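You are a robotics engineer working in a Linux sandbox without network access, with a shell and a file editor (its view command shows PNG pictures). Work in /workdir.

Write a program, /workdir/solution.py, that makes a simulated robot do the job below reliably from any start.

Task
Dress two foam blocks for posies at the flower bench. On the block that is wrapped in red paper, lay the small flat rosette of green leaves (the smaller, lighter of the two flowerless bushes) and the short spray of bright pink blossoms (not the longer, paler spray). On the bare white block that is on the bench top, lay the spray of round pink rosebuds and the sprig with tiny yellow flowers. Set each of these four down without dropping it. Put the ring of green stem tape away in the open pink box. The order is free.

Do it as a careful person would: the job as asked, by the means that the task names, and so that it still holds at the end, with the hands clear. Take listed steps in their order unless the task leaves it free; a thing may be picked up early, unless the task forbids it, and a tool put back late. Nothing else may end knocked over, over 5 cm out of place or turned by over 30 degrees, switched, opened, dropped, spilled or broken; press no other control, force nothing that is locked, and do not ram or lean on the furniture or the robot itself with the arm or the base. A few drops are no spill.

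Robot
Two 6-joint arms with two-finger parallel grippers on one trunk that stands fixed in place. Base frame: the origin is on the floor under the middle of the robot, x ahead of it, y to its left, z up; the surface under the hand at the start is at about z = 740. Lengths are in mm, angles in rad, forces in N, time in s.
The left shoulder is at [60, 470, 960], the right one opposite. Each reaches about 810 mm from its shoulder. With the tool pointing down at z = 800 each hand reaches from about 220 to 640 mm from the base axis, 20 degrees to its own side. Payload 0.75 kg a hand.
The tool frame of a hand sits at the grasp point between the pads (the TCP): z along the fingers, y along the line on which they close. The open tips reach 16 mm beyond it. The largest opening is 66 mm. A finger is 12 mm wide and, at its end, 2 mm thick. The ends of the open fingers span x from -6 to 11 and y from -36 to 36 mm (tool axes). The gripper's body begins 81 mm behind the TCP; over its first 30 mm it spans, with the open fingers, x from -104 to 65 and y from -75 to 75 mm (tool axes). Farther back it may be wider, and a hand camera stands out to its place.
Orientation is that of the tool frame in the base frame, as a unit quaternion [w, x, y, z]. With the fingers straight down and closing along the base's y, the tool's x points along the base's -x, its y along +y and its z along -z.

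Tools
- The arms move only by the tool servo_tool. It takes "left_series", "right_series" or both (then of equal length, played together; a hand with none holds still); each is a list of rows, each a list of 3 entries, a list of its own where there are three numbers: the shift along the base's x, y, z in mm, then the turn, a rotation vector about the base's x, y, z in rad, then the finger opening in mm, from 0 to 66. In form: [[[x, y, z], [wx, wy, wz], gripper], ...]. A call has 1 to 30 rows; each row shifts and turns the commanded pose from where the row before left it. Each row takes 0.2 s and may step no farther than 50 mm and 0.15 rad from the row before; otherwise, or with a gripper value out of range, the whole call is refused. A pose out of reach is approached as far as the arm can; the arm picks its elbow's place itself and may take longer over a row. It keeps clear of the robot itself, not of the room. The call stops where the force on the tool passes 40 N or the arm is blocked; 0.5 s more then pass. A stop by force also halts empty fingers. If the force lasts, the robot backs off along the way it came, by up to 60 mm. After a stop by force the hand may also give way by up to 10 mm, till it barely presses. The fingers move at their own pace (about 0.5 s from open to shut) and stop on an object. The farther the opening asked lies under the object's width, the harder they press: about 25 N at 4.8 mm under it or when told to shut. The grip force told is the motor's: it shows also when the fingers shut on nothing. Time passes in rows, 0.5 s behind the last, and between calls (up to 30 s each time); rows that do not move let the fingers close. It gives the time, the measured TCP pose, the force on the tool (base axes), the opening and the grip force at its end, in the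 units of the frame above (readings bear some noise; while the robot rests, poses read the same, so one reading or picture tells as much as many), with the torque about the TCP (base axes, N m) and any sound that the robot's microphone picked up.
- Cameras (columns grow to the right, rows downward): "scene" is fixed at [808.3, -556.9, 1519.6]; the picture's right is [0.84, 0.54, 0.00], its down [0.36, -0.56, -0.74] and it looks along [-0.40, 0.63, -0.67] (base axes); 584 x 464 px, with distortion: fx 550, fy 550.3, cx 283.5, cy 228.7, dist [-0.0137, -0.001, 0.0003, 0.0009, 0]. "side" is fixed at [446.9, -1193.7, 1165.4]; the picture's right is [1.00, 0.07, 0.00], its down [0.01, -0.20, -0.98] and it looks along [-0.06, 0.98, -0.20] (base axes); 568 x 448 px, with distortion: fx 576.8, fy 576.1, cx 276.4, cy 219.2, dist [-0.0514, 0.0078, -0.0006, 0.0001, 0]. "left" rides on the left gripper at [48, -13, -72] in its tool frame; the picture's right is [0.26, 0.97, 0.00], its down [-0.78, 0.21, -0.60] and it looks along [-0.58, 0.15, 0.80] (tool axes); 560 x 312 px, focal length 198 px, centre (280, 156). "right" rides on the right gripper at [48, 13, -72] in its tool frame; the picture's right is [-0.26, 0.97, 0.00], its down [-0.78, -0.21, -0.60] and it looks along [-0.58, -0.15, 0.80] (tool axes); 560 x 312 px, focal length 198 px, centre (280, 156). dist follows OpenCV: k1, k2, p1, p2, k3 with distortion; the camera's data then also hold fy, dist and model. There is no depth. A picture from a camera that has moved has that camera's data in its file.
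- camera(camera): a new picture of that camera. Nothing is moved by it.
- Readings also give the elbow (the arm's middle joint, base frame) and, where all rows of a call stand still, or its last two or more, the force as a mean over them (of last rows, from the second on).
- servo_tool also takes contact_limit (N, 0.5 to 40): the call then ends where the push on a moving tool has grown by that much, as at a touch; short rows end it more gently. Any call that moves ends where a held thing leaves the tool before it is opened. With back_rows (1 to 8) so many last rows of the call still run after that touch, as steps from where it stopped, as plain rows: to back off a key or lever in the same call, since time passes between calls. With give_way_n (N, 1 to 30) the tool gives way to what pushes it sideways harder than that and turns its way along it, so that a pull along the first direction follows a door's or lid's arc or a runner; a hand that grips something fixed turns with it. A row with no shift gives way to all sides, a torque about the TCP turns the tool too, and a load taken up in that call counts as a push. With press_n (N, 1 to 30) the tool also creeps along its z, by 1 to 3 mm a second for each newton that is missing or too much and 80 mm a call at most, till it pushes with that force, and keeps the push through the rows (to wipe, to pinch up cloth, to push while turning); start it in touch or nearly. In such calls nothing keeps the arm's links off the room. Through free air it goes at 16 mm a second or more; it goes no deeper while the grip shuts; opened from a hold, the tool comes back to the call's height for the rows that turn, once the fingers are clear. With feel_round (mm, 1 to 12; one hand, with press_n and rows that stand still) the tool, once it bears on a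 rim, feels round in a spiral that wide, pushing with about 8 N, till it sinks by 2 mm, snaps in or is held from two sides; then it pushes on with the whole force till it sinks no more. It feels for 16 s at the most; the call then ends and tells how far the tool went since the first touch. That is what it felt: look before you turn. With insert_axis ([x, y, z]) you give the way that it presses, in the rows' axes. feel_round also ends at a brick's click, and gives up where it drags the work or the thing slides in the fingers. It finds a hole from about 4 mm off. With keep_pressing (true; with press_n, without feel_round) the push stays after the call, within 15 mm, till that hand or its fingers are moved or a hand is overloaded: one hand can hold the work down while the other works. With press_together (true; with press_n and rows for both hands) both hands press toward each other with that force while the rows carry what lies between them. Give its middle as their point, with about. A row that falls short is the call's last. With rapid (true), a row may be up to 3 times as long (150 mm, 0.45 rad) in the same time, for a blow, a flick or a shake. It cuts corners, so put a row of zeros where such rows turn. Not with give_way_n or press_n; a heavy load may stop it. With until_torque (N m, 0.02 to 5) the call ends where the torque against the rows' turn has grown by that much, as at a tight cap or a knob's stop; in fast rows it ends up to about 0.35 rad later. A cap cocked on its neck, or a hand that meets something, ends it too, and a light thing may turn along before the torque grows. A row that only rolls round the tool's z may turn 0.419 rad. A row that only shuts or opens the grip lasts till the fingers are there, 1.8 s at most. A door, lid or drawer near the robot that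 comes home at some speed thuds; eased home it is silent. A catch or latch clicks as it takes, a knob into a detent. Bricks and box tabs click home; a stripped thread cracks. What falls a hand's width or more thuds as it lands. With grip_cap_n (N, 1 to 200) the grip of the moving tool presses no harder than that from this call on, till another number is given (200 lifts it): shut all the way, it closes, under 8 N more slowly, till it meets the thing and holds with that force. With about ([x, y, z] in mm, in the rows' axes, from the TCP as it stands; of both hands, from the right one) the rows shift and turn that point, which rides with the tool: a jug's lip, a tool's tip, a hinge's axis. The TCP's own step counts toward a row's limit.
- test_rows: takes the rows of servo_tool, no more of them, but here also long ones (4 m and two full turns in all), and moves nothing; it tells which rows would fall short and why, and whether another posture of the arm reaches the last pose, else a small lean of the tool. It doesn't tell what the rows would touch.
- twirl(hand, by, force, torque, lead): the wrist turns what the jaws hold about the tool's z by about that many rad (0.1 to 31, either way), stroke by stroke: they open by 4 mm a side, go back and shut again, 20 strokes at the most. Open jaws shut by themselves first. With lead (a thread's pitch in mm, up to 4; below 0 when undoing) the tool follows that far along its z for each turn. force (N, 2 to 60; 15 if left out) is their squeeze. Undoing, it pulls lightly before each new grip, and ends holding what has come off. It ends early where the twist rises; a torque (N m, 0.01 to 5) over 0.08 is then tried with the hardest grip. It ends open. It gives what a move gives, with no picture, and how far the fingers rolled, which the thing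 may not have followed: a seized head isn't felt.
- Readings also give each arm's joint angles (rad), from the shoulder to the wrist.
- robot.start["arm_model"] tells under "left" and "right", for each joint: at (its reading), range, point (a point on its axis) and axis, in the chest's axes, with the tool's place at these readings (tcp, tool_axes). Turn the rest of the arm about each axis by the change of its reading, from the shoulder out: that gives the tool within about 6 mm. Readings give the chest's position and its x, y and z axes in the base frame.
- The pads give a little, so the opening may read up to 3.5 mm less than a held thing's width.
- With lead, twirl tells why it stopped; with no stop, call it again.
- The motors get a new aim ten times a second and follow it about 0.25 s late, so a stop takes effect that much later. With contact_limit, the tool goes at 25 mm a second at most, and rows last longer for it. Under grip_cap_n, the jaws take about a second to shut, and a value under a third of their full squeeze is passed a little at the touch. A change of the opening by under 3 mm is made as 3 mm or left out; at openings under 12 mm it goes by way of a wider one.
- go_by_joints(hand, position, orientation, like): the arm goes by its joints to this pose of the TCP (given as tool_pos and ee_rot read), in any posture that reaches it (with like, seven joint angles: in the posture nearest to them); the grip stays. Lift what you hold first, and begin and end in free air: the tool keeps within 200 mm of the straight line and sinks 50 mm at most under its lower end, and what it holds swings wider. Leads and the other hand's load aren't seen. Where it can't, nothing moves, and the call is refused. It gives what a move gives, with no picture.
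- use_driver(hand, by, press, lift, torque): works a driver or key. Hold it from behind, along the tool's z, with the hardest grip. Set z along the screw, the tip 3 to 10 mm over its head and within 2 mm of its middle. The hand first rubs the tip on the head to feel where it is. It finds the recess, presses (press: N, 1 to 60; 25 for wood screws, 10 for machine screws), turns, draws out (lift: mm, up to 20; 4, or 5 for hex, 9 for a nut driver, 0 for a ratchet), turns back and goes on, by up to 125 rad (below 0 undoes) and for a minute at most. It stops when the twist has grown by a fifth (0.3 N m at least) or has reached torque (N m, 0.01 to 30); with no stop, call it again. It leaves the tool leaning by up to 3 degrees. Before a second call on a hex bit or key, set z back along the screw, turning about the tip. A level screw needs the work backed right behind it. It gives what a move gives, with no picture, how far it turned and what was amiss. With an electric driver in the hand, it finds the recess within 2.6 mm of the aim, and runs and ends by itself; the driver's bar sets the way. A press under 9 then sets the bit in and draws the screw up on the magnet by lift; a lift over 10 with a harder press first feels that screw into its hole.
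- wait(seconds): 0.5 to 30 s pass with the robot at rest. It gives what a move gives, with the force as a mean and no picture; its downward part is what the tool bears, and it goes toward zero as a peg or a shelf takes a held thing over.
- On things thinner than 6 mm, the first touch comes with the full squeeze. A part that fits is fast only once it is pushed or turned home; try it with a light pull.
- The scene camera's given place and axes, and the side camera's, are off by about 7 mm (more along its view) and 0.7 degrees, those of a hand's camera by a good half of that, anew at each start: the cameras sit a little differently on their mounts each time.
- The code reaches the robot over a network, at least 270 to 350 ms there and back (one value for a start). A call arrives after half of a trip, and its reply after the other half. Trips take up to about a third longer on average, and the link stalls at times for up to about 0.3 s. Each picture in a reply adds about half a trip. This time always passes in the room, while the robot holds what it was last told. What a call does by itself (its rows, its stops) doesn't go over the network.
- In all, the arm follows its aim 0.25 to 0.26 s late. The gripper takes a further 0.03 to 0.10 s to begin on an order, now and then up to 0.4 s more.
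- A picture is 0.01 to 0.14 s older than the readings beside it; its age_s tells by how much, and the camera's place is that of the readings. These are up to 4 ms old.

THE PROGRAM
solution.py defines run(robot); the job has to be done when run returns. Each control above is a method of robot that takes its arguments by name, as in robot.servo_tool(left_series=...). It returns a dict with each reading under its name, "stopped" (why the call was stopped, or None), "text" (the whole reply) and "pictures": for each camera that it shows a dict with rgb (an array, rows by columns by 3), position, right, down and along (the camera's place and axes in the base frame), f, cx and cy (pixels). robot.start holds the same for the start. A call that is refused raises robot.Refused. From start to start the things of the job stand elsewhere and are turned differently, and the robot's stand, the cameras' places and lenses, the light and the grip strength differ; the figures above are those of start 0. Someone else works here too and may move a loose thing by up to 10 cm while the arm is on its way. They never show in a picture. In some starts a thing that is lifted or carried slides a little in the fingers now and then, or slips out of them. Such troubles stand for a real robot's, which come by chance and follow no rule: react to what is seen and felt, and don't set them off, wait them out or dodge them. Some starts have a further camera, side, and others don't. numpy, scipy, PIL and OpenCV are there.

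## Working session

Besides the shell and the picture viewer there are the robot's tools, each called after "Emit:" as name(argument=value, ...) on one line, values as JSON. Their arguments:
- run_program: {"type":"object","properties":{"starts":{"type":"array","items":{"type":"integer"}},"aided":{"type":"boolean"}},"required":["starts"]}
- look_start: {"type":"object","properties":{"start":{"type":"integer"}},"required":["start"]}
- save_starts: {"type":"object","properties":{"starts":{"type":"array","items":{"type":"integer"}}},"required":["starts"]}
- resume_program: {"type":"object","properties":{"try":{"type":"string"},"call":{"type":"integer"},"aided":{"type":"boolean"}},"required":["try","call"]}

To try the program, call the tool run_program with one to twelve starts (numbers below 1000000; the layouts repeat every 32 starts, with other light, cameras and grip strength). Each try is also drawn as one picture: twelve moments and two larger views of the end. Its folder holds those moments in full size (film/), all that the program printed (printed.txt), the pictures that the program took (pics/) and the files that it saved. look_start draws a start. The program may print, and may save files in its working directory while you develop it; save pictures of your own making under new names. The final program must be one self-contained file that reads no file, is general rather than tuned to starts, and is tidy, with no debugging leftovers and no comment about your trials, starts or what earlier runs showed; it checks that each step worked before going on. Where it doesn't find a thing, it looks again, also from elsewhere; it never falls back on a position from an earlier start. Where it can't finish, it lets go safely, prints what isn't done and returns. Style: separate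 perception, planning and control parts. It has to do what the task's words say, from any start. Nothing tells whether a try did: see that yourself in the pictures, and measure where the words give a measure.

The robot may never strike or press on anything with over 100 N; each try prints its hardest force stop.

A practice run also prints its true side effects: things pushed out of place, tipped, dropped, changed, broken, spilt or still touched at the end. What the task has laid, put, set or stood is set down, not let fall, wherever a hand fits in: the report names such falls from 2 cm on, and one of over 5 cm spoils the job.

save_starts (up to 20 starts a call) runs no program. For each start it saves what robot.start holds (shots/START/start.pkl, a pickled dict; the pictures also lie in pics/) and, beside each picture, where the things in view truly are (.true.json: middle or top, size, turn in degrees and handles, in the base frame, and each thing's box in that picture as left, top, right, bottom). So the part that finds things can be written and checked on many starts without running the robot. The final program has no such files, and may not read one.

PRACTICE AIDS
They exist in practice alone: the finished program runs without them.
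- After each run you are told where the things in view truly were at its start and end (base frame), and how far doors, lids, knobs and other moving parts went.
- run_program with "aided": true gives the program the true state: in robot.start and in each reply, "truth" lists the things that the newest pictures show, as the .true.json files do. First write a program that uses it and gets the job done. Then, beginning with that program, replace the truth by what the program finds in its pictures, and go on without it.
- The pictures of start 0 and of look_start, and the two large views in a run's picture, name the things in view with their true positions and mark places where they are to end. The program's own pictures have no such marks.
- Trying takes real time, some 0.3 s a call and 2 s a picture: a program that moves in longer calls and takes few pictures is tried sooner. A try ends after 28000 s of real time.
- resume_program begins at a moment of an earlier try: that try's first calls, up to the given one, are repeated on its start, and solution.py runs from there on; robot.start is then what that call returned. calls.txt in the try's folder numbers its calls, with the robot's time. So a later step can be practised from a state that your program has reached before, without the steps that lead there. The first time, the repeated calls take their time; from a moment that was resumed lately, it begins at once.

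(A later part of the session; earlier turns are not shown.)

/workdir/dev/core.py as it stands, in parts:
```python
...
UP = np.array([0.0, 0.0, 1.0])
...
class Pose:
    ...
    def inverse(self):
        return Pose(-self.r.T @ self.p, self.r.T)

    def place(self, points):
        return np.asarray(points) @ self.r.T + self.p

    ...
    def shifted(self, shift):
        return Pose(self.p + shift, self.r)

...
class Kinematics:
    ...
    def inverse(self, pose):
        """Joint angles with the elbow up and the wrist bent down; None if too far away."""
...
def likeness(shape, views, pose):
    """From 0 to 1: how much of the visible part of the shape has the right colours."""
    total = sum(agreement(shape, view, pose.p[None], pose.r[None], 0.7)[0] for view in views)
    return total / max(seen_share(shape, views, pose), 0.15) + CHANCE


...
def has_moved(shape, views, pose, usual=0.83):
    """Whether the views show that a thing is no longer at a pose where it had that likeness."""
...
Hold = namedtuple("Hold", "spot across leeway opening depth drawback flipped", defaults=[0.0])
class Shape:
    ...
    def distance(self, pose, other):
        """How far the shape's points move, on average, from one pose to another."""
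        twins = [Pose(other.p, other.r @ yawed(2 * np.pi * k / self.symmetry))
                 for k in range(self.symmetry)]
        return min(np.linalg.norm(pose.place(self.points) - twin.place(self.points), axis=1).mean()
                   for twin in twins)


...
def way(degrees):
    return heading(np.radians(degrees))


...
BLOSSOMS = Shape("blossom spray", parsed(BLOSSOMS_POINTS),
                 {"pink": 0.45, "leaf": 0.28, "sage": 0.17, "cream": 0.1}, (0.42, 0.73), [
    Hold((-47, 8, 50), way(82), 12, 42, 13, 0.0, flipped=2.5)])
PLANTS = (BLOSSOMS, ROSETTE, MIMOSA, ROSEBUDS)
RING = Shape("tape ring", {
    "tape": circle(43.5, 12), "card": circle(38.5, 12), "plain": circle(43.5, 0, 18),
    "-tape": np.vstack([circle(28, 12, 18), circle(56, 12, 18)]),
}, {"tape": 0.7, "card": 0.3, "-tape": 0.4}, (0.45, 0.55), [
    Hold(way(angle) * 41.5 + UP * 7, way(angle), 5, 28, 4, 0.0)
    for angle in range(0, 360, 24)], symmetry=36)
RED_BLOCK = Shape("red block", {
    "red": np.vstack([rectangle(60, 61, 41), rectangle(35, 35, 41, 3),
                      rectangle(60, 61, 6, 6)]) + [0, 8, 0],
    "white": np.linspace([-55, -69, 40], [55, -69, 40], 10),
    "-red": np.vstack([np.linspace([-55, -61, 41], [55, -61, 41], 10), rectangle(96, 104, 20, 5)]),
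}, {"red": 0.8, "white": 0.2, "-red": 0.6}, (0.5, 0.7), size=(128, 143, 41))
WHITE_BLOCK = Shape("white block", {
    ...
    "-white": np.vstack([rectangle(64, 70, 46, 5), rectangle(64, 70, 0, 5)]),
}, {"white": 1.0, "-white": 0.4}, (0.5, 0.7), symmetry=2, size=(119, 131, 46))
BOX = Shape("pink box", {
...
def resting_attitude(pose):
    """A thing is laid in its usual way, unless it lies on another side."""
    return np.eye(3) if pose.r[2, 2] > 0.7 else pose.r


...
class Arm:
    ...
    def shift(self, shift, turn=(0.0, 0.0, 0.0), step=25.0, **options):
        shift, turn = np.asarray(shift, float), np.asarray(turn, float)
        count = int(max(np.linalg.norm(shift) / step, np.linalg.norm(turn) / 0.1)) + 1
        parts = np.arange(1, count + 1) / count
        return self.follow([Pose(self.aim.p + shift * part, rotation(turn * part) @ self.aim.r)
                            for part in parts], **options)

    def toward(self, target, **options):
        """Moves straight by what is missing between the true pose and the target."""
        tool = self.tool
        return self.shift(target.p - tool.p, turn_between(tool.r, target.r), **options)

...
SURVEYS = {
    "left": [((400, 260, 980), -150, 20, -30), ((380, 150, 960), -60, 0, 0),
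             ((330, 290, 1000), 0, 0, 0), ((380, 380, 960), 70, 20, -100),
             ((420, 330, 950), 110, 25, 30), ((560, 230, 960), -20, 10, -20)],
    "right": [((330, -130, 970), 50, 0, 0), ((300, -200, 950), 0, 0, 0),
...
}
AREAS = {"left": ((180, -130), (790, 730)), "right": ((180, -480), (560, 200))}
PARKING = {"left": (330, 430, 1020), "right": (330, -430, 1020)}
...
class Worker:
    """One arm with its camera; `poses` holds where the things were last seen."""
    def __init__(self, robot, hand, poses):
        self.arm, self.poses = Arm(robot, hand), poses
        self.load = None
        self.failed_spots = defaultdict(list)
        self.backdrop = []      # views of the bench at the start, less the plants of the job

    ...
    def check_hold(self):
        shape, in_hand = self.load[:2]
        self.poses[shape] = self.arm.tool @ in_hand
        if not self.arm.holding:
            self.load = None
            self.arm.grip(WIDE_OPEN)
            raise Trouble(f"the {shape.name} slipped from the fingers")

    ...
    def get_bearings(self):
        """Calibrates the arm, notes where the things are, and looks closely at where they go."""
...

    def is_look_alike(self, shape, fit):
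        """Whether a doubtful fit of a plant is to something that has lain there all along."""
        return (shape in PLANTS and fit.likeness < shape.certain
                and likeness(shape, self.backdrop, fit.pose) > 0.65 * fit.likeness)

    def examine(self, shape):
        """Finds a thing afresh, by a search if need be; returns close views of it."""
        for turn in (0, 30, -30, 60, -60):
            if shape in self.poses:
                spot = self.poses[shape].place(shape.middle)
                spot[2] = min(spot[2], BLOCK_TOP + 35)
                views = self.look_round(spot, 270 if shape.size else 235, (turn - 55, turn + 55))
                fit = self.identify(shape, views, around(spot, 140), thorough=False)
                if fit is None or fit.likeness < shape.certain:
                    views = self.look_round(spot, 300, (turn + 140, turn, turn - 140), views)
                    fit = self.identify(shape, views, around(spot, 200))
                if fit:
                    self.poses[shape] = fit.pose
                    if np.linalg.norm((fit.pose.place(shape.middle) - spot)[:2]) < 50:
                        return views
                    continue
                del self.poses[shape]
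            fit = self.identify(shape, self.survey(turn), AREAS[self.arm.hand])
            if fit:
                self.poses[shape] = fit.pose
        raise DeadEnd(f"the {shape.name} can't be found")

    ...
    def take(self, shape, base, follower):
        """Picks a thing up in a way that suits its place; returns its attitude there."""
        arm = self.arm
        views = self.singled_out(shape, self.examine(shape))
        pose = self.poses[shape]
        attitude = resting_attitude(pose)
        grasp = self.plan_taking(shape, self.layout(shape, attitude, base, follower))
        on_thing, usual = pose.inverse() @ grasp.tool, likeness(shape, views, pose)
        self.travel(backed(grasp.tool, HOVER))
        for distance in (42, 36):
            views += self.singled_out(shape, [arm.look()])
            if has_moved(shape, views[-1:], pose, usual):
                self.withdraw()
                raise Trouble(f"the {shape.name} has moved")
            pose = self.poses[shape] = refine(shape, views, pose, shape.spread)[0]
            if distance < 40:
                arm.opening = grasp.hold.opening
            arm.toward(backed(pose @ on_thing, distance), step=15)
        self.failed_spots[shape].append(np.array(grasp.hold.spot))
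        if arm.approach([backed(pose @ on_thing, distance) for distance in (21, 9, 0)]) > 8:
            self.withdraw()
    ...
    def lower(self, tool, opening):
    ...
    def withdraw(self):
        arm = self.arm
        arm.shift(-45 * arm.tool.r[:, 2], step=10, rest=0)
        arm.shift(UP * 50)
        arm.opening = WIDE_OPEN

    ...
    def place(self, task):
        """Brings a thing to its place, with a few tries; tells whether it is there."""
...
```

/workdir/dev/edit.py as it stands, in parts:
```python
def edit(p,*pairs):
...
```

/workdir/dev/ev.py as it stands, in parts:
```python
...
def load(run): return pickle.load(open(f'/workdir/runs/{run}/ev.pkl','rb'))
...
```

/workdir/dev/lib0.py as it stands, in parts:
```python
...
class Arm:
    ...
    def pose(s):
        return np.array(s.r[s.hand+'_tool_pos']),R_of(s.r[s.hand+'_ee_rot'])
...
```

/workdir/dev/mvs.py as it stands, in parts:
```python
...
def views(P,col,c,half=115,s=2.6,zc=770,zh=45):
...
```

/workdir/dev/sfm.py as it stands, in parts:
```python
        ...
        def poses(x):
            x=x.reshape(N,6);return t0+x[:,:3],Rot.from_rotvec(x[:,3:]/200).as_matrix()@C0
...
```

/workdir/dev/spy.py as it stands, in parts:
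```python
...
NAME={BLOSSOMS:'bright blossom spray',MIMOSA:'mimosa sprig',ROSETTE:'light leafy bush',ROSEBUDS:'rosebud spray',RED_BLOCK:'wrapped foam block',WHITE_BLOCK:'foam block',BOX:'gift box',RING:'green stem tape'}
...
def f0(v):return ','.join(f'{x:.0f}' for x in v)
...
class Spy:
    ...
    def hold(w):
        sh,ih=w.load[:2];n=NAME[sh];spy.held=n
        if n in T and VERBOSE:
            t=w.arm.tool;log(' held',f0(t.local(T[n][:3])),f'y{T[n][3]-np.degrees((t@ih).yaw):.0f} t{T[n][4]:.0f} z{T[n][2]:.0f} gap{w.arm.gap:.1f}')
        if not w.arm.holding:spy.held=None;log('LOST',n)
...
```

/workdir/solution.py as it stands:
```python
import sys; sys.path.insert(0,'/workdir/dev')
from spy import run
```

```bash
cd /workdir; cat dev/x3.py; cat dev/tab.py; cat dev/edit.py; for r in runs/019_* runs/020_*; do echo $r; tail -4 $r/solution.py | cut -c1-260; python3 dev/tab.py ${r#runs/} 2>/dev/null| cut -c1-170; done
```

```text
import spy,core
from core import *
from spy import T,f0
def job_for(trials,sh=BLOSSOMS):
  def job(robot):
    w=Worker(robot,'left',{});w.get_bearings();n=spy.NAME[sh];pg=core.plan_grasps;cur={}
    core.plan_grasps=lambda arm,s,pose,h,holds:[g for g in pg(arm,s,pose,h,holds[:1]) if (g.tool.local(pose.p)[0]>0)==cur['side']]
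    for hold,side,sink in trials:
        sh.holds=[hold];cur['side']=side
        try:
            a=T[n].copy();w.take(sh,RED_BLOCK,None);g0=w.arm.gap
            I=w.load.in_hand.inverse();y=I.r[:,1]*np.sign(I.r[:,1]@hold.across)
            w.arm.shift(UP*30);w.arm._send(w.arm._still(12));b=T[n].copy();g1=w.arm.gap
            p=w.arm.tool@w.load.in_hand;p0=w.load.taken_at@w.load.in_hand
            tw=b[3]-a[3]-np.degrees(wrapped(p.yaw-p0.yaw))
            w.lower(w.load.taken_at.shifted(-UP*sink),hold.opening);c=T[n]
            print(f'az{np.degrees(np.arctan2(y[1],y[0])):.0f} sl{np.degrees(np.arcsin(y[2])):.0f} side{side} sink{sink} tip',f0(I.place([0,0,16])),f'gap{g0:.0f}>{g1:.0f} twist{tw:.0f} t{b[4]:.0f} back',f0(c-a))
            if c[2]>800:break
        except Trouble as e:print(e)
  return job
import json,glob,pickle,numpy as np
T={}
for s in range(32):
    th={}
    for f in glob.glob(f'shots/{s}/pics/*.true.json'):
        for t in json.load(open(f))['things']:
            th[t['name']]=t
    T[s]=th
names=sorted({n for s in T for n in T[s]})
print(names)
for n in ['light leafy bush','wrapped foam block','foam block','rosebud spray','mimosa sprig','bright blossom spray','green stem tape','gift box']:
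    print(n, T[0][n]['size'])
    print('; '.join(f"{s}:{int(T[s][n]['centre'][0])},{int(T[s][n]['centre'][1])},{int(T[s][n]['centre'][2])} y{int(T[s][n]['yaw'])} t{T[s][n]['tilt']}" if n in T[s] else f'{s}:-' for s in T))
    print({tuple(T[s][n]['size']) for s in T if n in T[s]})
for s in range(32):
    d=pickle.load(open(f'shots/{s}/start.pkl','rb'))
    p=d['pictures']
    print(s,p['scene']['position'],p['scene']['f'],p['side']['position'] if 'side' in p else None,d['left_tool_pos'],d['right_tool_pos'],d['chest position'],p['left']['f'])
def edit(p,*pairs):
    p='/workdir/'+p;s=open(p).read()
    for a,b in pairs:
        if isinstance(a,tuple):
            i=s.index(a[0]);j=s.index(a[1],i) if a[1] else len(s);s=s[:i]+b+s[j:]
        else:
            assert s.count(a)==1,(p,a,s.count(a));s=s.replace(a,b)
    open(p,'w').write(s)
runs/019_start18
        g=go([(0,0,28),(4,0,28),(4,0,28),(0,0,28)])
        g=go([(0,0,42)]*2)
        if g>40:break
    go([(9,0,42)]*5)
['black paper offcut', 'bright blossom spray', 'foam block', 'gift box', 'gold wrapping sheet', 'green stem tape', 'light leafy bush', 'mimosa sprig', 'red wrapping squar
light leafy bush [113.0, 130.0, 53.0]
0:251,204,766 y-178 t2; 1:287,261,766 y-178 t2; 2:277,283,766 y-90 t2; 3:277,283,766 y-90 t2; 4:277,283,766 y-90 t2; 5:277,283,766 y-90 t2; 6:277,283,766 y-90 t2; 7:277,2
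{(113.0, 130.0, 53.0)}
wrapped foam block [129.0, 144.0, 41.0]
0:309,29,761 y-107 t0; 1:356,84,761 y103 t0; 2:350,64,761 y-45 t0; 3:410,47,761 y127 t0; 4:422,-1,761 y-165 t0; 5:339,75,761 y-179 t0; 6:380,47,761 y-56 t0; 7:356,75,761 
{(129.0, 144.0, 41.0)}
foam block [120.0, 133.0, 46.0]
0:390,190,763 y-90 t0; 1:445,262,763 y9 t0; 2:442,276,763 y169 t0; 3:445,239,763 y-8 t0; 4:445,229,763 y86 t0; 5:439,261,763 y88 t0; 6:435,238,763 y-91 t0; 7:435,253,763 
{(120.0, 133.0, 46.0)}
rosebud spray [155.0, 118.0, 100.0]
0:397,442,758 y163 t34; 1:407,479,756 y11 t26; 2:365,496,756 y-82 t26; 3:442,476,759 y133 t31; 4:362,506,756 y-134 t26; 5:450,535,756 y5 t26; 6:431,504,756 y-126 t26; 7:5
{(155.0, 118.0, 100.0)}
mimosa sprig [112.0, 118.0, 81.0]
0:539,18,760 y-94 t34; 1:590,68,759 y-91 t33; 2:590,68,759 y-91 t33; 3:590,68,760 y-92 t33; 4:590,68,759 y-91 t33; 5:590,68,759 y-91 t33; 6:590,68,759 y-91 t33; 7:590,68,
{(112.0, 118.0, 81.0)}
bright blossom spray [151.0, 144.0, 87.0]
0:685,219,766 y-90 t9; 1:735,269,766 y-90 t9; 2:735,269,766 y-90 t9; 3:735,270,766 y-90 t9; 4:735,269,766 y-90 t9; 5:735,269,766 y-90 t9; 6:735,269,766 y-90 t9; 7:735,270
{(151.0, 144.0, 87.0)}
green stem tape [92.0, 92.0, 12.0]
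0:229,-212,746 y-84 t0; 1:282,-152,746 y166 t0; 2:340,-118,746 y103 t0; 3:276,-128,746 y87 t0; 4:282,-262,746 y-3 t0; 5:303,-160,746 y129 t0; 6:280,-120,746 y-90 t0; 7:39
{(92.0, 92.0, 12.0)}
gift box [131.0, 131.0, 97.0]
0:370,-270,788 y-90 t0; 1:335,-311,788 y-108 t0; 2:317,-289,788 y38 t0; 3:402,-340,788 y-13 t0; 4:413,-254,788 y-1 t0; 5:381,-342,788 y-159 t0; 6:360,-280,788 y-34 t0; 7:
{(131.0, 131.0, 97.0)}
0 [ 808.3 -556.9 1519.6] 550.0 [  446.9 -1193.7  1165.4] [329.8, 257.7, 1092.4] [349.1, -57.5, 1021.4] [0.0, -0.1, 960.1] 197.8
1 [ 882.7 -414.  1750.1] 573.0 [  33.5 -808.2 1308. ] [369.8, 335.4, 1113.1] [285.8, -51.2, 1067.4] [-0.1, -0.0, 959.9] 197.8
2 [ 887.9 -438.8 1726.4] 468.0 [  848.6 -1110.9  1509.1] [320.6, 337.7, 1075.0] [353.8, -15.5, 1019.9] [0.0, -0.0, 959.9] 197.8
3 [ 874.3  641.5 1682.2] 467.4 [  435.8 -1247.3  1276.8] [287.9, 207.1, 1143.7] [347.7, -65.0, 1021.1] [0.2, -0.0, 959.9] 197.8
4 [ 417.8 -611.8 1596.2] 468.9 [  816.  -1058.7  1398.1] [337.7, 247.3, 1090.2] [281.6, -69.0, 1065.5] [0.1, -0.0, 960.0] 197.8
5 [ 899.2 -443.3 1719.3] 455.8 [  338.9 -1247.3  1330.8] [421.3, 338.0, 1052.7] [289.2, -24.5, 1051.7] [-0.0, -0.1, 959.8] 197.8
6 [ 882.4 -620.2 1504. ] 455.0 [ 271.9 -865.8 1199.6] [275.2, 223.6, 1141.6] [287.8, -33.4, 1051.2] [-0.1, 0.0, 960.0] 197.8
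7 [ 669.2 -770.6 1485.4] 522.4 [  591.9 -1567.6  1601.6] [352.0, 346.8, 1141.5] [289.0, -22.4, 1042.5] [-0.1, -0.1, 960.1] 197.8
8 [ 892.2 -551.6 2052.9] 624.1 [ 835.5 -802.2 1144.2] [421.2, 393.8, 1045.7] [288.9, -22.1, 1050.1] [0.0, -0.0, 960.0] 197.8
9 [ 852.  -496.7 1720. ] 447.3 [  464.7 -1257.4  1379.8] [323.8, 265.8, 1073.7] [346.0, -74.0, 1021.6] [0.1, 0.2, 960.1] 197.8
10 [ 783.3  653.3 1798.6] 499.1 [ 793.7 -794.2 1362.7] [417.4, 347.3, 1081.8] [352.9, -31.9, 1021.2] [0.0, 0.1, 960.2] 197.8
11 [ 862.9 -634.9 1521.2] 453.4 [  579.8 -1209.8  1314.9] [366.0, 336.9, 1094.1] [289.5, 6.0, 1020.8] [-0.1, -0.1, 960.0] 197.8
12 [ 826.2 -654.9 1569.4] 451.1 [ 242.1 -880.6 1289.3] [309.3, 282.6, 1152.7] [288.2, -32.6, 1077.6] [-0.1, -0.0, 960.0] 197.8
13 [ 707.3 -884.1 1924.1] 618.7 [  683.7 -1265.3  1201.7] [314.3, 317.1, 1142.6] [290.0, -9.7, 1064.6] [-0.0, 0.2, 960.0] 197.8
14 [ 675.6 -524.  1704.5] 487.1 [  154.  -1175.4  1265.1] [331.8, 357.7, 1131.0] [289.6, 15.1, 1020.9] [0.0, -0.1, 959.9] 197.8
15 [ 865.4 -602.8 2116. ] 624.1 [ 751.7 -890.4 1181.2] [358.6, 278.8, 1087.8] [353.5, -21.5, 1020.1] [0.1, -0.1, 959.9] 197.8
16 [  640.3 -1384.2  1902.5] 624.1 [ 882.7 -802.9 1106.2] [282.0, 214.3, 1148.4] [289.8, 3.0, 1021.4] [0.1, -0.0, 960.1] 197.8
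17 [ 898.6 -642.8 1441.7] 450.5 [ 116.3 -824.  1207.9] [374.2, 375.2, 1080.4] [354.4, -15.4, 1020.9] [0.2, 0.0, 960.0] 197.8
18 [ 766.4 -395.5 1704.1] 489.5 [ 290.2 -794.1 1234.6] [345.5, 298.2, 1078.5] [352.9, -28.6, 1020.6] [-0.0, -0.0, 960.0] 197.8
19 [ 748.1 -582.5 1660.1] 466.1 [  166.6 -1152.4  1437.4] [274.8, 224.1, 1134.8] [351.5, -41.9, 1021.3] [-0.1, 0.1, 960.1] 197.8
20 [ 795.8 -956.5 1691.2] 624.1 [  634.  -1528.5  1505.6] [327.7, 449.5, 1134.8] [289.8, -0.5, 1021.1] [-0.0, -0.0, 960.0] 197.8
21 [ 742.4 -501.  1710.1] 455.4 [ 581.  -860.2 1199.6] [290.2, 301.5, 1153.3] [289.7, -2.7, 1020.4] [0.0, -0.0, 959.8] 197.8
22 [ 622.  -625.3 1623.6] 454.1 [-426.   569.7 1326.9] [358.0, 277.3, 1050.5] [287.2, -41.1, 1068.7] [-0.1, 0.1, 960.0] 197.8
23 [ 877.2 -437.2 1570.9] 469.8 [  441.8 -1117.5  1319.1] [294.5, 197.6, 1123.1] [288.1, -33.0, 1050.4] [-0.2, -0.1, 959.9] 197.8
24 [ 451.7 -596.6 1587.8] 466.8 [  720.5 -1434.   1577.4] [408.4, 293.4, 1067.5] [289.8, -8.8, 1022.0] [-0.1, -0.0, 960.1] 197.8
25 [ 906.3 -616.7 1444.4] 449.0 [ 134.9 -837.4 1124.7] [404.0, 379.1, 1097.1] [351.4, -40.6, 1021.1] [-0.2, -0.2, 960.1] 197.8
26 [ 355.1 -794.4 1510.2] 496.5 [ -161.1 -1523.7  1515.9] [348.4, 231.9, 1073.1] [286.2, -49.8, 1073.4] [-0.0, 0.0, 960.0] 197.8
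27 [ 906.2 -663.3 1503.4] 504.1 [ 143.7 -885.1 1143.9] [379.4, 421.1, 1080.5] [395.8, -470.4, 1036.3] [0.1, 0.1, 960.1] 197.8
28 [ 791.7  559.7 1741.4] 429.5 [ 726.1 -840.1 1265.3] [301.4, 290.2, 1101.8] [285.2, -54.9, 1080.2] [-0.2, 0.0, 960.1] 197.8
29 [ 702.6 -525.8 1764.4] 457.0 [  747.2 -1157.4  1496.2] [338.2, 247.0, 1089.3] [353.8, -18.4, 1021.2] [0.1, 0.1, 960.2] 197.8
30 [ 697.8  617.4 1764.9] 473.5 [  834.  -1127.   1304.6] [367.1, 259.3, 1088.6] [288.3, -31.2, 1044.9] [0.2, -0.1, 959.9] 197.8
31 [ 871.5 -439.6 1664.9] 560.6 [  467.2 -1146.1  1489.7] [307.5, 284.6, 1131.4] [350.8, -47.5, 1021.5] [-0.1, -0.1, 960.0] 197.8
runs/020_start18
from x3 import *
def run(robot):
    H=lambda az,x=-47,d=13:Hold((x,8,50),way(az),4.2,42,d,0)
    spy.run(robot,job_for([(H(86),1),(H(86),0),(H(78),1),(H(78),0),(H(94),1),(H(94),0),(H(70),1),(H(70),0),(H(84,-52),1),(H(84,-52),0),(H(84,-42),1),(H(84,-42),0)]))
['black paper offcut', 'bright blossom spray', 'foam block', 'gift box', 'gold wrapping sheet', 'green stem tape', 'light leafy bush', 'mimosa sprig', 'red wrapping squar
light leafy bush [113.0, 130.0, 53.0]
0:251,204,766 y-178 t2; 1:287,261,766 y-178 t2; 2:277,283,766 y-90 t2; 3:277,283,766 y-90 t2; 4:277,283,766 y-90 t2; 5:277,283,766 y-90 t2; 6:277,283,766 y-90 t2; 7:277,2
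{(113.0, 130.0, 53.0)}
wrapped foam block [129.0, 144.0, 41.0]
0:309,29,761 y-107 t0; 1:356,84,761 y103 t0; 2:350,64,761 y-45 t0; 3:410,47,761 y127 t0; 4:422,-1,761 y-165 t0; 5:339,75,761 y-179 t0; 6:380,47,761 y-56 t0; 7:356,75,761 
{(129.0, 144.0, 41.0)}
foam block [120.0, 133.0, 46.0]
0:390,190,763 y-90 t0; 1:445,262,763 y9 t0; 2:442,276,763 y169 t0; 3:445,239,763 y-8 t0; 4:445,229,763 y86 t0; 5:439,261,763 y88 t0; 6:435,238,763 y-91 t0; 7:435,253,763 
{(120.0, 133.0, 46.0)}
rosebud spray [155.0, 118.0, 100.0]
0:397,442,758 y163 t34; 1:407,479,756 y11 t26; 2:365,496,756 y-82 t26; 3:442,476,759 y133 t31; 4:362,506,756 y-134 t26; 5:450,535,756 y5 t26; 6:431,504,756 y-126 t26; 7:5
{(155.0, 118.0, 100.0)}
mimosa sprig [112.0, 118.0, 81.0]
0:539,18,760 y-94 t34; 1:590,68,759 y-91 t33; 2:590,68,759 y-91 t33; 3:590,68,760 y-92 t33; 4:590,68,759 y-91 t33; 5:590,68,759 y-91 t33; 6:590,68,759 y-91 t33; 7:590,68,
{(112.0, 118.0, 81.0)}
bright blossom spray [151.0, 144.0, 87.0]
0:685,219,766 y-90 t9; 1:735,269,766 y-90 t9; 2:735,269,766 y-90 t9; 3:735,270,766 y-90 t9; 4:735,269,766 y-90 t9; 5:735,269,766 y-90 t9; 6:735,269,766 y-90 t9; 7:735,270
{(151.0, 144.0, 87.0)}
green stem tape [92.0, 92.0, 12.0]
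0:229,-212,746 y-84 t0; 1:282,-152,746 y166 t0; 2:340,-118,746 y103 t0; 3:276,-128,746 y87 t0; 4:282,-262,746 y-3 t0; 5:303,-160,746 y129 t0; 6:280,-120,746 y-90 t0; 7:39
{(92.0, 92.0, 12.0)}
gift box [131.0, 131.0, 97.0]
0:370,-270,788 y-90 t0; 1:335,-311,788 y-108 t0; 2:317,-289,788 y38 t0; 3:402,-340,788 y-13 t0; 4:413,-254,788 y-1 t0; 5:381,-342,788 y-159 t0; 6:360,-280,788 y-34 t0; 7:
{(131.0, 131.0, 97.0)}
0 [ 808.3 -556.9 1519.6] 550.0 [  446.9 -1193.7  1165.4] [329.8, 257.7, 1092.4] [349.1, -57.5, 1021.4] [0.0, -0.1, 960.1] 197.8
1 [ 882.7 -414.  1750.1] 573.0 [  33.5 -808.2 1308. ] [369.8, 335.4, 1113.1] [285.8, -51.2, 1067.4] [-0.1, -0.0, 959.9] 197.8
2 [ 887.9 -438.8 1726.4] 468.0 [  848.6 -1110.9  1509.1] [320.6, 337.7, 1075.0] [353.8, -15.5, 1019.9] [0.0, -0.0, 959.9] 197.8
3 [ 874.3  641.5 1682.2] 467.4 [  435.8 -1247.3  1276.8] [287.9, 207.1, 1143.7] [347.7, -65.0, 1021.1] [0.2, -0.0, 959.9] 197.8
4 [ 417.8 -611.8 1596.2] 468.9 [  816.  -1058.7  1398.1] [337.7, 247.3, 1090.2] [281.6, -69.0, 1065.5] [0.1, -0.0, 960.0] 197.8
5 [ 899.2 -443.3 1719.3] 455.8 [  338.9 -1247.3  1330.8] [421.3, 338.0, 1052.7] [289.2, -24.5, 1051.7] [-0.0, -0.1, 959.8] 197.8
6 [ 882.4 -620.2 1504. ] 455.0 [ 271.9 -865.8 1199.6] [275.2, 223.6, 1141.6] [287.8, -33.4, 1051.2] [-0.1, 0.0, 960.0] 197.8
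7 [ 669.2 -770.6 1485.4] 522.4 [  591.9 -1567.6  1601.6] [352.0, 346.8, 1141.5] [289.0, -22.4, 1042.5] [-0.1, -0.1, 960.1] 197.8
8 [ 892.2 -551.6 2052.9] 624.1 [ 835.5 -802.2 1144.2] [421.2, 393.8, 1045.7] [288.9, -22.1, 1050.1] [0.0, -0.0, 960.0] 197.8
9 [ 852.  -496.7 1720. ] 447.3 [  464.7 -1257.4  1379.8] [323.8, 265.8, 1073.7] [346.0, -74.0, 1021.6] [0.1, 0.2, 960.1] 197.8
10 [ 783.3  653.3 1798.6] 499.1 [ 793.7 -794.2 1362.7] [417.4, 347.3, 1081.8] [352.9, -31.9, 1021.2] [0.0, 0.1, 960.2] 197.8
11 [ 862.9 -634.9 1521.2] 453.4 [  579.8 -1209.8  1314.9] [366.0, 336.9, 1094.1] [289.5, 6.0, 1020.8] [-0.1, -0.1, 960.0] 197.8
12 [ 826.2 -654.9 1569.4] 451.1 [ 242.1 -880.6 1289.3] [309.3, 282.6, 1152.7] [288.2, -32.6, 1077.6] [-0.1, -0.0, 960.0] 197.8
13 [ 707.3 -884.1 1924.1] 618.7 [  683.7 -1265.3  1201.7] [314.3, 317.1, 1142.6] [290.0, -9.7, 1064.6] [-0.0, 0.2, 960.0] 197.8
14 [ 675.6 -524.  1704.5] 487.1 [  154.  -1175.4  1265.1] [331.8, 357.7, 1131.0] [289.6, 15.1, 1020.9] [0.0, -0.1, 959.9] 197.8
15 [ 865.4 -602.8 2116. ] 624.1 [ 751.7 -890.4 1181.2] [358.6, 278.8, 1087.8] [353.5, -21.5, 1020.1] [0.1, -0.1, 959.9] 197.8
16 [  640.3 -1384.2  1902.5] 624.1 [ 882.7 -802.9 1106.2] [282.0, 214.3, 1148.4] [289.8, 3.0, 1021.4] [0.1, -0.0, 960.1] 197.8
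17 [ 898.6 -642.8 1441.7] 450.5 [ 116.3 -824.  1207.9] [374.2, 375.2, 1080.4] [354.4, -15.4, 1020.9] [0.2, 0.0, 960.0] 197.8
18 [ 766.4 -395.5 1704.1] 489.5 [ 290.2 -794.1 1234.6] [345.5, 298.2, 1078.5] [352.9, -28.6, 1020.6] [-0.0, -0.0, 960.0] 197.8
19 [ 748.1 -582.5 1660.1] 466.1 [  166.6 -1152.4  1437.4] [274.8, 224.1, 1134.8] [351.5, -41.9, 1021.3] [-0.1, 0.1, 960.1] 197.8
20 [ 795.8 -956.5 1691.2] 624.1 [  634.  -1528.5  1505.6] [327.7, 449.5, 1134.8] [289.8, -0.5, 1021.1] [-0.0, -0.0, 960.0] 197.8
21 [ 742.4 -501.  1710.1] 455.4 [ 581.  -860.2 1199.6] [290.2, 301.5, 1153.3] [289.7, -2.7, 1020.4] [0.0, -0.0, 959.8] 197.8
22 [ 622.  -625.3 1623.6] 454.1 [-426.   569.7 1326.9] [358.0, 277.3, 1050.5] [287.2, -41.1, 1068.7] [-0.1, 0.1, 960.0] 197.8
23 [ 877.2 -437.2 1570.9] 469.8 [  441.8 -1117.5  1319.1] [294.5, 197.6, 1123.1] [288.1, -33.0, 1050.4] [-0.2, -0.1, 959.9] 197.8
24 [ 451.7 -596.6 1587.8] 466.8 [  720.5 -1434.   1577.4] [408.4, 293.4, 1067.5] [289.8, -8.8, 1022.0] [-0.1, -0.0, 960.1] 197.8
25 [ 906.3 -616.7 1444.4] 449.0 [ 134.9 -837.4 1124.7] [404.0, 379.1, 1097.1] [351.4, -40.6, 1021.1] [-0.2, -0.2, 960.1] 197.8
26 [ 355.1 -794.4 1510.2] 496.5 [ -161.1 -1523.7  1515.9] [348.4, 231.9, 1073.1] [286.2, -49.8, 1073.4] [-0.0, 0.0, 960.0] 197.8
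27 [ 906.2 -663.3 1503.4] 504.1 [ 143.7 -885.1 1143.9] [379.4, 421.1, 1080.5] [395.8, -470.4, 1036.3] [0.1, 0.1, 960.1] 197.8
28 [ 791.7  559.7 1741.4] 429.5 [ 726.1 -840.1 1265.3] [301.4, 290.2, 1101.8] [285.2, -54.9, 1080.2] [-0.2, 0.0, 960.1] 197.8
29 [ 702.6 -525.8 1764.4] 457.0 [  747.2 -1157.4  1496.2] [338.2, 247.0, 1089.3] [353.8, -18.4, 1021.2] [0.1, 0.1, 960.2] 197.8
30 [ 697.8  617.4 1764.9] 473.5 [  834.  -1127.   1304.6] [367.1, 259.3, 1088.6] [288.3, -31.2, 1044.9] [0.2, -0.1, 959.9] 197.8
31 [ 871.5 -439.6 1664.9] 560.6 [  467.2 -1146.1  1489.7] [307.5, 284.6, 1131.4] [350.8, -47.5, 1021.5] [-0.1, -0.1, 960.0] 197.8
runs/020_start20
from x3 import *
def run(robot):
    H=lambda az,x=-47,d=13:Hold((x,8,50),way(az),4.2,42,d,0)
    spy.run(robot,job_for([(H(86),1),(H(86),0),(H(78),1),(H(78),0),(H(94),1),(H(94),0),(H(70),1),(H(70),0),(H(84,-52),1),(H(84,-52),0),(H(84,-42),1),(H(84,-42),0)]))
['black paper offcut', 'bright blossom spray', 'foam block', 'gift box', 'gold wrapping sheet', 'green stem tape', 'light leafy bush', 'mimosa sprig', 'red wrapping squar
light leafy bush [113.0, 130.0, 53.0]
0:251,204,766 y-178 t2; 1:287,261,766 y-178 t2; 2:277,283,766 y-90 t2; 3:277,283,766 y-90 t2; 4:277,283,766 y-90 t2; 5:277,283,766 y-90 t2; 6:277,283,766 y-90 t2; 7:277,2
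{(113.0, 130.0, 53.0)}
wrapped foam block [129.0, 144.0, 41.0]
0:309,29,761 y-107 t0; 1:356,84,761 y103 t0; 2:350,64,761 y-45 t0; 3:410,47,761 y127 t0; 4:422,-1,761 y-165 t0; 5:339,75,761 y-179 t0; 6:380,47,761 y-56 t0; 7:356,75,761 
{(129.0, 144.0, 41.0)}
foam block [120.0, 133.0, 46.0]
0:390,190,763 y-90 t0; 1:445,262,763 y9 t0; 2:442,276,763 y169 t0; 3:445,239,763 y-8 t0; 4:445,229,763 y86 t0; 5:439,261,763 y88 t0; 6:435,238,763 y-91 t0; 7:435,253,763 
{(120.0, 133.0, 46.0)}
rosebud spray [155.0, 118.0, 100.0]
0:397,442,758 y163 t34; 1:407,479,756 y11 t26; 2:365,496,756 y-82 t26; 3:442,476,759 y133 t31; 4:362,506,756 y-134 t26; 5:450,535,756 y5 t26; 6:431,504,756 y-126 t26; 7:5
{(155.0, 118.0, 100.0)}
mimosa sprig [112.0, 118.0, 81.0]
0:539,18,760 y-94 t34; 1:590,68,759 y-91 t33; 2:590,68,759 y-91 t33; 3:590,68,760 y-92 t33; 4:590,68,759 y-91 t33; 5:590,68,759 y-91 t33; 6:590,68,759 y-91 t33; 7:590,68,
{(112.0, 118.0, 81.0)}
bright blossom spray [151.0, 144.0, 87.0]
0:685,219,766 y-90 t9; 1:735,269,766 y-90 t9; 2:735,269,766 y-90 t9; 3:735,270,766 y-90 t9; 4:735,269,766 y-90 t9; 5:735,269,766 y-90 t9; 6:735,269,766 y-90 t9; 7:735,270
{(151.0, 144.0, 87.0)}
green stem tape [92.0, 92.0, 12.0]
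0:229,-212,746 y-84 t0; 1:282,-152,746 y166 t0; 2:340,-118,746 y103 t0; 3:276,-128,746 y87 t0; 4:282,-262,746 y-3 t0; 5:303,-160,746 y129 t0; 6:280,-120,746 y-90 t0; 7:39
{(92.0, 92.0, 12.0)}
gift box [131.0, 131.0, 97.0]
0:370,-270,788 y-90 t0; 1:335,-311,788 y-108 t0; 2:317,-289,788 y38 t0; 3:402,-340,788 y-13 t0; 4:413,-254,788 y-1 t0; 5:381,-342,788 y-159 t0; 6:360,-280,788 y-34 t0; 7:
{(131.0, 131.0, 97.0)}
0 [ 808.3 -556.9 1519.6] 550.0 [  446.9 -1193.7  1165.4] [329.8, 257.7, 1092.4] [349.1, -57.5, 1021.4] [0.0, -0.1, 960.1] 197.8
1 [ 882.7 -414.  1750.1] 573.0 [  33.5 -808.2 1308. ] [369.8, 335.4, 1113.1] [285.8, -51.2, 1067.4] [-0.1, -0.0, 959.9] 197.8
2 [ 887.9 -438.8 1726.4] 468.0 [  848.6 -1110.9  1509.1] [320.6, 337.7, 1075.0] [353.8, -15.5, 1019.9] [0.0, -0.0, 959.9] 197.8
3 [ 874.3  641.5 1682.2] 467.4 [  435.8 -1247.3  1276.8] [287.9, 207.1, 1143.7] [347.7, -65.0, 1021.1] [0.2, -0.0, 959.9] 197.8
4 [ 417.8 -611.8 1596.2] 468.9 [  816.  -1058.7  1398.1] [337.7, 247.3, 1090.2] [281.6, -69.0, 1065.5] [0.1, -0.0, 960.0] 197.8
5 [ 899.2 -443.3 1719.3] 455.8 [  338.9 -1247.3  1330.8] [421.3, 338.0, 1052.7] [289.2, -24.5, 1051.7] [-0.0, -0.1, 959.8] 197.8
6 [ 882.4 -620.2 1504. ] 455.0 [ 271.9 -865.8 1199.6] [275.2, 223.6, 1141.6] [287.8, -33.4, 1051.2] [-0.1, 0.0, 960.0] 197.8
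7 [ 669.2 -770.6 1485.4] 522.4 [  591.9 -1567.6  1601.6] [352.0, 346.8, 1141.5] [289.0, -22.4, 1042.5] [-0.1, -0.1, 960.1] 197.8
8 [ 892.2 -551.6 2052.9] 624.1 [ 835.5 -802.2 1144.2] [421.2, 393.8, 1045.7] [288.9, -22.1, 1050.1] [0.0, -0.0, 960.0] 197.8
9 [ 852.  -496.7 1720. ] 447.3 [  464.7 -1257.4  1379.8] [323.8, 265.8, 1073.7] [346.0, -74.0, 1021.6] [0.1, 0.2, 960.1] 197.8
10 [ 783.3  653.3 1798.6] 499.1 [ 793.7 -794.2 1362.7] [417.4, 347.3, 1081.8] [352.9, -31.9, 1021.2] [0.0, 0.1, 960.2] 197.8
11 [ 862.9 -634.9 1521.2] 453.4 [  579.8 -1209.8  1314.9] [366.0, 336.9, 1094.1] [289.5, 6.0, 1020.8] [-0.1, -0.1, 960.0] 197.8
12 [ 826.2 -654.9 1569.4] 451.1 [ 242.1 -880.6 1289.3] [309.3, 282.6, 1152.7] [288.2, -32.6, 1077.6] [-0.1, -0.0, 960.0] 197.8
13 [ 707.3 -884.1 1924.1] 618.7 [  683.7 -1265.3  1201.7] [314.3, 317.1, 1142.6] [290.0, -9.7, 1064.6] [-0.0, 0.2, 960.0] 197.8
14 [ 675.6 -524.  1704.5] 487.1 [  154.  -1175.4  1265.1] [331.8, 357.7, 1131.0] [289.6, 15.1, 1020.9] [0.0, -0.1, 959.9] 197.8
15 [ 865.4 -602.8 2116. ] 624.1 [ 751.7 -890.4 1181.2] [358.6, 278.8, 1087.8] [353.5, -21.5, 1020.1] [0.1, -0.1, 959.9] 197.8
16 [  640.3 -1384.2  1902.5] 624.1 [ 882.7 -802.9 1106.2] [282.0, 214.3, 1148.4] [289.8, 3.0, 1021.4] [0.1, -0.0, 960.1] 197.8
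17 [ 898.6 -642.8 1441.7] 450.5 [ 116.3 -824.  1207.9] [374.2, 375.2, 1080.4] [354.4, -15.4, 1020.9] [0.2, 0.0, 960.0] 197.8
18 [ 766.4 -395.5 1704.1] 489.5 [ 290.2 -794.1 1234.6] [345.5, 298.2, 1078.5] [352.9, -28.6, 1020.6] [-0.0, -0.0, 960.0] 197.8
19 [ 748.1 -582.5 1660.1] 466.1 [  166.6 -1152.4  1437.4] [274.8, 224.1, 1134.8] [351.5, -41.9, 1021.3] [-0.1, 0.1, 960.1] 197.8
20 [ 795.8 -956.5 1691.2] 624.1 [  634.  -1528.5  1505.6] [327.7, 449.5, 1134.8] [289.8, -0.5, 1021.1] [-0.0, -0.0, 960.0] 197.8
21 [ 742.4 -501.  1710.1] 455.4 [ 581.  -860.2 1199.6] [290.2, 301.5, 1153.3] [289.7, -2.7, 1020.4] [0.0, -0.0, 959.8] 197.8
22 [ 622.  -625.3 1623.6] 454.1 [-426.   569.7 1326.9] [358.0, 277.3, 1050.5] [287.2, -41.1, 1068.7] [-0.1, 0.1, 960.0] 197.8
23 [ 877.2 -437.2 1570.9] 469.8 [  441.8 -1117.5  1319.1] [294.5, 197.6, 1123.1] [288.1, -33.0, 1050.4] [-0.2, -0.1, 959.9] 197.8
24 [ 451.7 -596.6 1587.8] 466.8 [  720.5 -1434.   1577.4] [408.4, 293.4, 1067.5] [289.8, -8.8, 1022.0] [-0.1, -0.0, 960.1] 197.8
25 [ 906.3 -616.7 1444.4] 449.0 [ 134.9 -837.4 1124.7] [404.0, 379.1, 1097.1] [351.4, -40.6, 1021.1] [-0.2, -0.2, 960.1] 197.8
26 [ 355.1 -794.4 1510.2] 496.5 [ -161.1 -1523.7  1515.9] [348.4, 231.9, 1073.1] [286.2, -49.8, 1073.4] [-0.0, 0.0, 960.0] 197.8
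27 [ 906.2 -663.3 1503.4] 504.1 [ 143.7 -885.1 1143.9] [379.4, 421.1, 1080.5] [395.8, -470.4, 1036.3] [0.1, 0.1, 960.1] 197.8
28 [ 791.7  559.7 1741.4] 429.5 [ 726.1 -840.1 1265.3] [301.4, 290.2, 1101.8] [285.2, -54.9, 1080.2] [-0.2, 0.0, 960.1] 197.8
29 [ 702.6 -525.8 1764.4] 457.0 [  747.2 -1157.4  1496.2] [338.2, 247.0, 1089.3] [353.8, -18.4, 1021.2] [0.1, 0.1, 960.2] 197.8
30 [ 697.8  617.4 1764.9] 473.5 [  834.  -1127.   1304.6] [367.1, 259.3, 1088.6] [288.3, -31.2, 1044.9] [0.2, -0.1, 959.9] 197.8
31 [ 871.5 -439.6 1664.9] 560.6 [  467.2 -1146.1  1489.7] [307.5, 284.6, 1131.4] [350.8, -47.5, 1021.5] [-0.1, -0.1, 960.0] 197.8
```

```bash
cd /workdir; cp -r parts dev/parts_v026; cat > dev/t1.py <<'E'
from edit import edit
edit('parts/p4b_shapes.py',('"-red": 0.6}, (0.5, 0.7)','"-red": 0.6}, (0.5, 0.75)'),('"-white": 0.4}, (0.5, 0.7)','"-white": 0.4}, (0.5, 0.62)'))
edit('parts/p7_job.py',
('''    "left": [((400, 260, 980), -150, 20, -30), ((380, 150, 960), -60, 0, 0),
             ((330, 290, 1000), 0, 0, 0), ((380, 380, 960), 70, 20, -100),
             ((420, 330, 950), 110, 25, 30), ((560, 230, 960), -20, 10, -20)],''',
'''    "left": [((400, 260, 980), -150, 20, -30), ((350, 20, 960), -160, 20, -60),
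             ((380, 150, 960), -60, 0, 0), ((330, 290, 1000), 0, 0, 0),
             ((380, 380, 960), 70, 20, -100), ((420, 330, 950), 110, 25, 30),
             ((560, 230, 960), -20, 10, -20)],'''),
('((180, -130), (790, 730))','((180, -200), (790, 730))'),
(('    def is_look_alike(self','    def examine(self'),'''    def is_look_alike(self, shape, fit):
        """Whether a doubtful fit is to something else.

        A plant isn't what has lain there all along; a block or the box doesn't turn up far away.
        """
        if fit.likeness >= shape.certain or shape is RING:
            return False
        if shape in PLANTS:
            return likeness(shape, self.backdrop, fit.pose) > 0.65 * fit.likeness
        return shape not in self.poses or np.linalg.norm(fit.pose.p - self.poses[shape].p) > 140

'''),
('''        self.backdrop = []  ''','''        self.doubted = {}       # poses from which things seemed to have moved, seen from close by
        self.backdrop = []  '''),
('''        attitude = resting_attitude(pose)
''','''        confirmed = shape in self.doubted and shape.distance(self.doubted.pop(shape), pose) < 8
        attitude = resting_attitude(pose)
'''),
('''            if has_moved(shape, views[-1:], pose, usual):
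                self.withdraw()''','''            if not confirmed and has_moved(shape, views[-1:], pose, usual):
                self.doubted[shape] = pose
                self.withdraw()'''))
E
cd dev; python3 t1.py; cd ..; sh dev/mk.sh
cat > dev/x4.py <<'E'
import spy,core
from core import *
from spy import T,f0
def job_for(trials,sh=BLOSSOMS):
  def job(robot):
    spy.LIMIT=3000
    w=Worker(robot,'left',{});w.get_bearings();n=spy.NAME[sh];pg=core.plan_grasps
    core.plan_grasps=lambda arm,s,pose,h,holds:pg(arm,s,pose,h,holds[:1])
    rng=np.random.default_rng(int(robot.start['left_tool_pos'][0]*10));out=open('holds.txt','w');home=w.poses[sh]
    for k in rng.permutation(len(trials)):
        az,x,d,F=trials[k];hold=Hold((x,8+(x+47)*.15,50),way(az),5,42,d,0,flipped=9)
        sh.holds=[hold];core.PLANT_GRIP=F
        try:
            a=T[n].copy();w.take(sh,RED_BLOCK,None);g0=w.arm.gap
            I=w.load.in_hand.inverse();y=I.r[:,1]*np.sign(I.r[:,1]@hold.across)
            w.arm.shift(UP*40);w.arm.shift([-60,0,0]);w.arm.shift([60,0,0]);b=T[n].copy();g1=w.arm.gap
            w.check_hold();t=home@I;w.arm.toward(t.shifted(UP*60));w.lower(t,hold.opening);c=T[n]
            print(az,x,d,F,f'az{np.degrees(np.arctan2(y[1],y[0])):.0f} sl{np.degrees(np.arcsin(y[2])):.0f} tip',f0(I.place([0,0,16])),f'gap{g0:.1f}>{g1:.1f} t{b[4]:.0f} back',f0(c-a),file=out,flush=True)
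            if c[2]>800:break
        except Trouble as e:print(az,x,d,F,e,file=out,flush=True)
  return job
E
cat > solution.py <<'E'
import sys
sys.path.insert(0, '/workdir/dev')
import spy
from x4 import *
def run(robot):
    spy.run(robot,job_for([(82,x,d,9) for x in(-52,-47,-42) for d in(10,14,18)]+[(90,-47,15,9),(74,-47,15,9),(82,-47,14,15),(82,-47,14,6)]))
E
OMP_NUM_THREADS=1 python3 dev/mock.py 0 2>&1 | tail -5 | cut -c1-200
```

```text
0 219 t422 cpu26 -5,15,55 25,-35,55 -15,-25,60 -10,40,67 []
```

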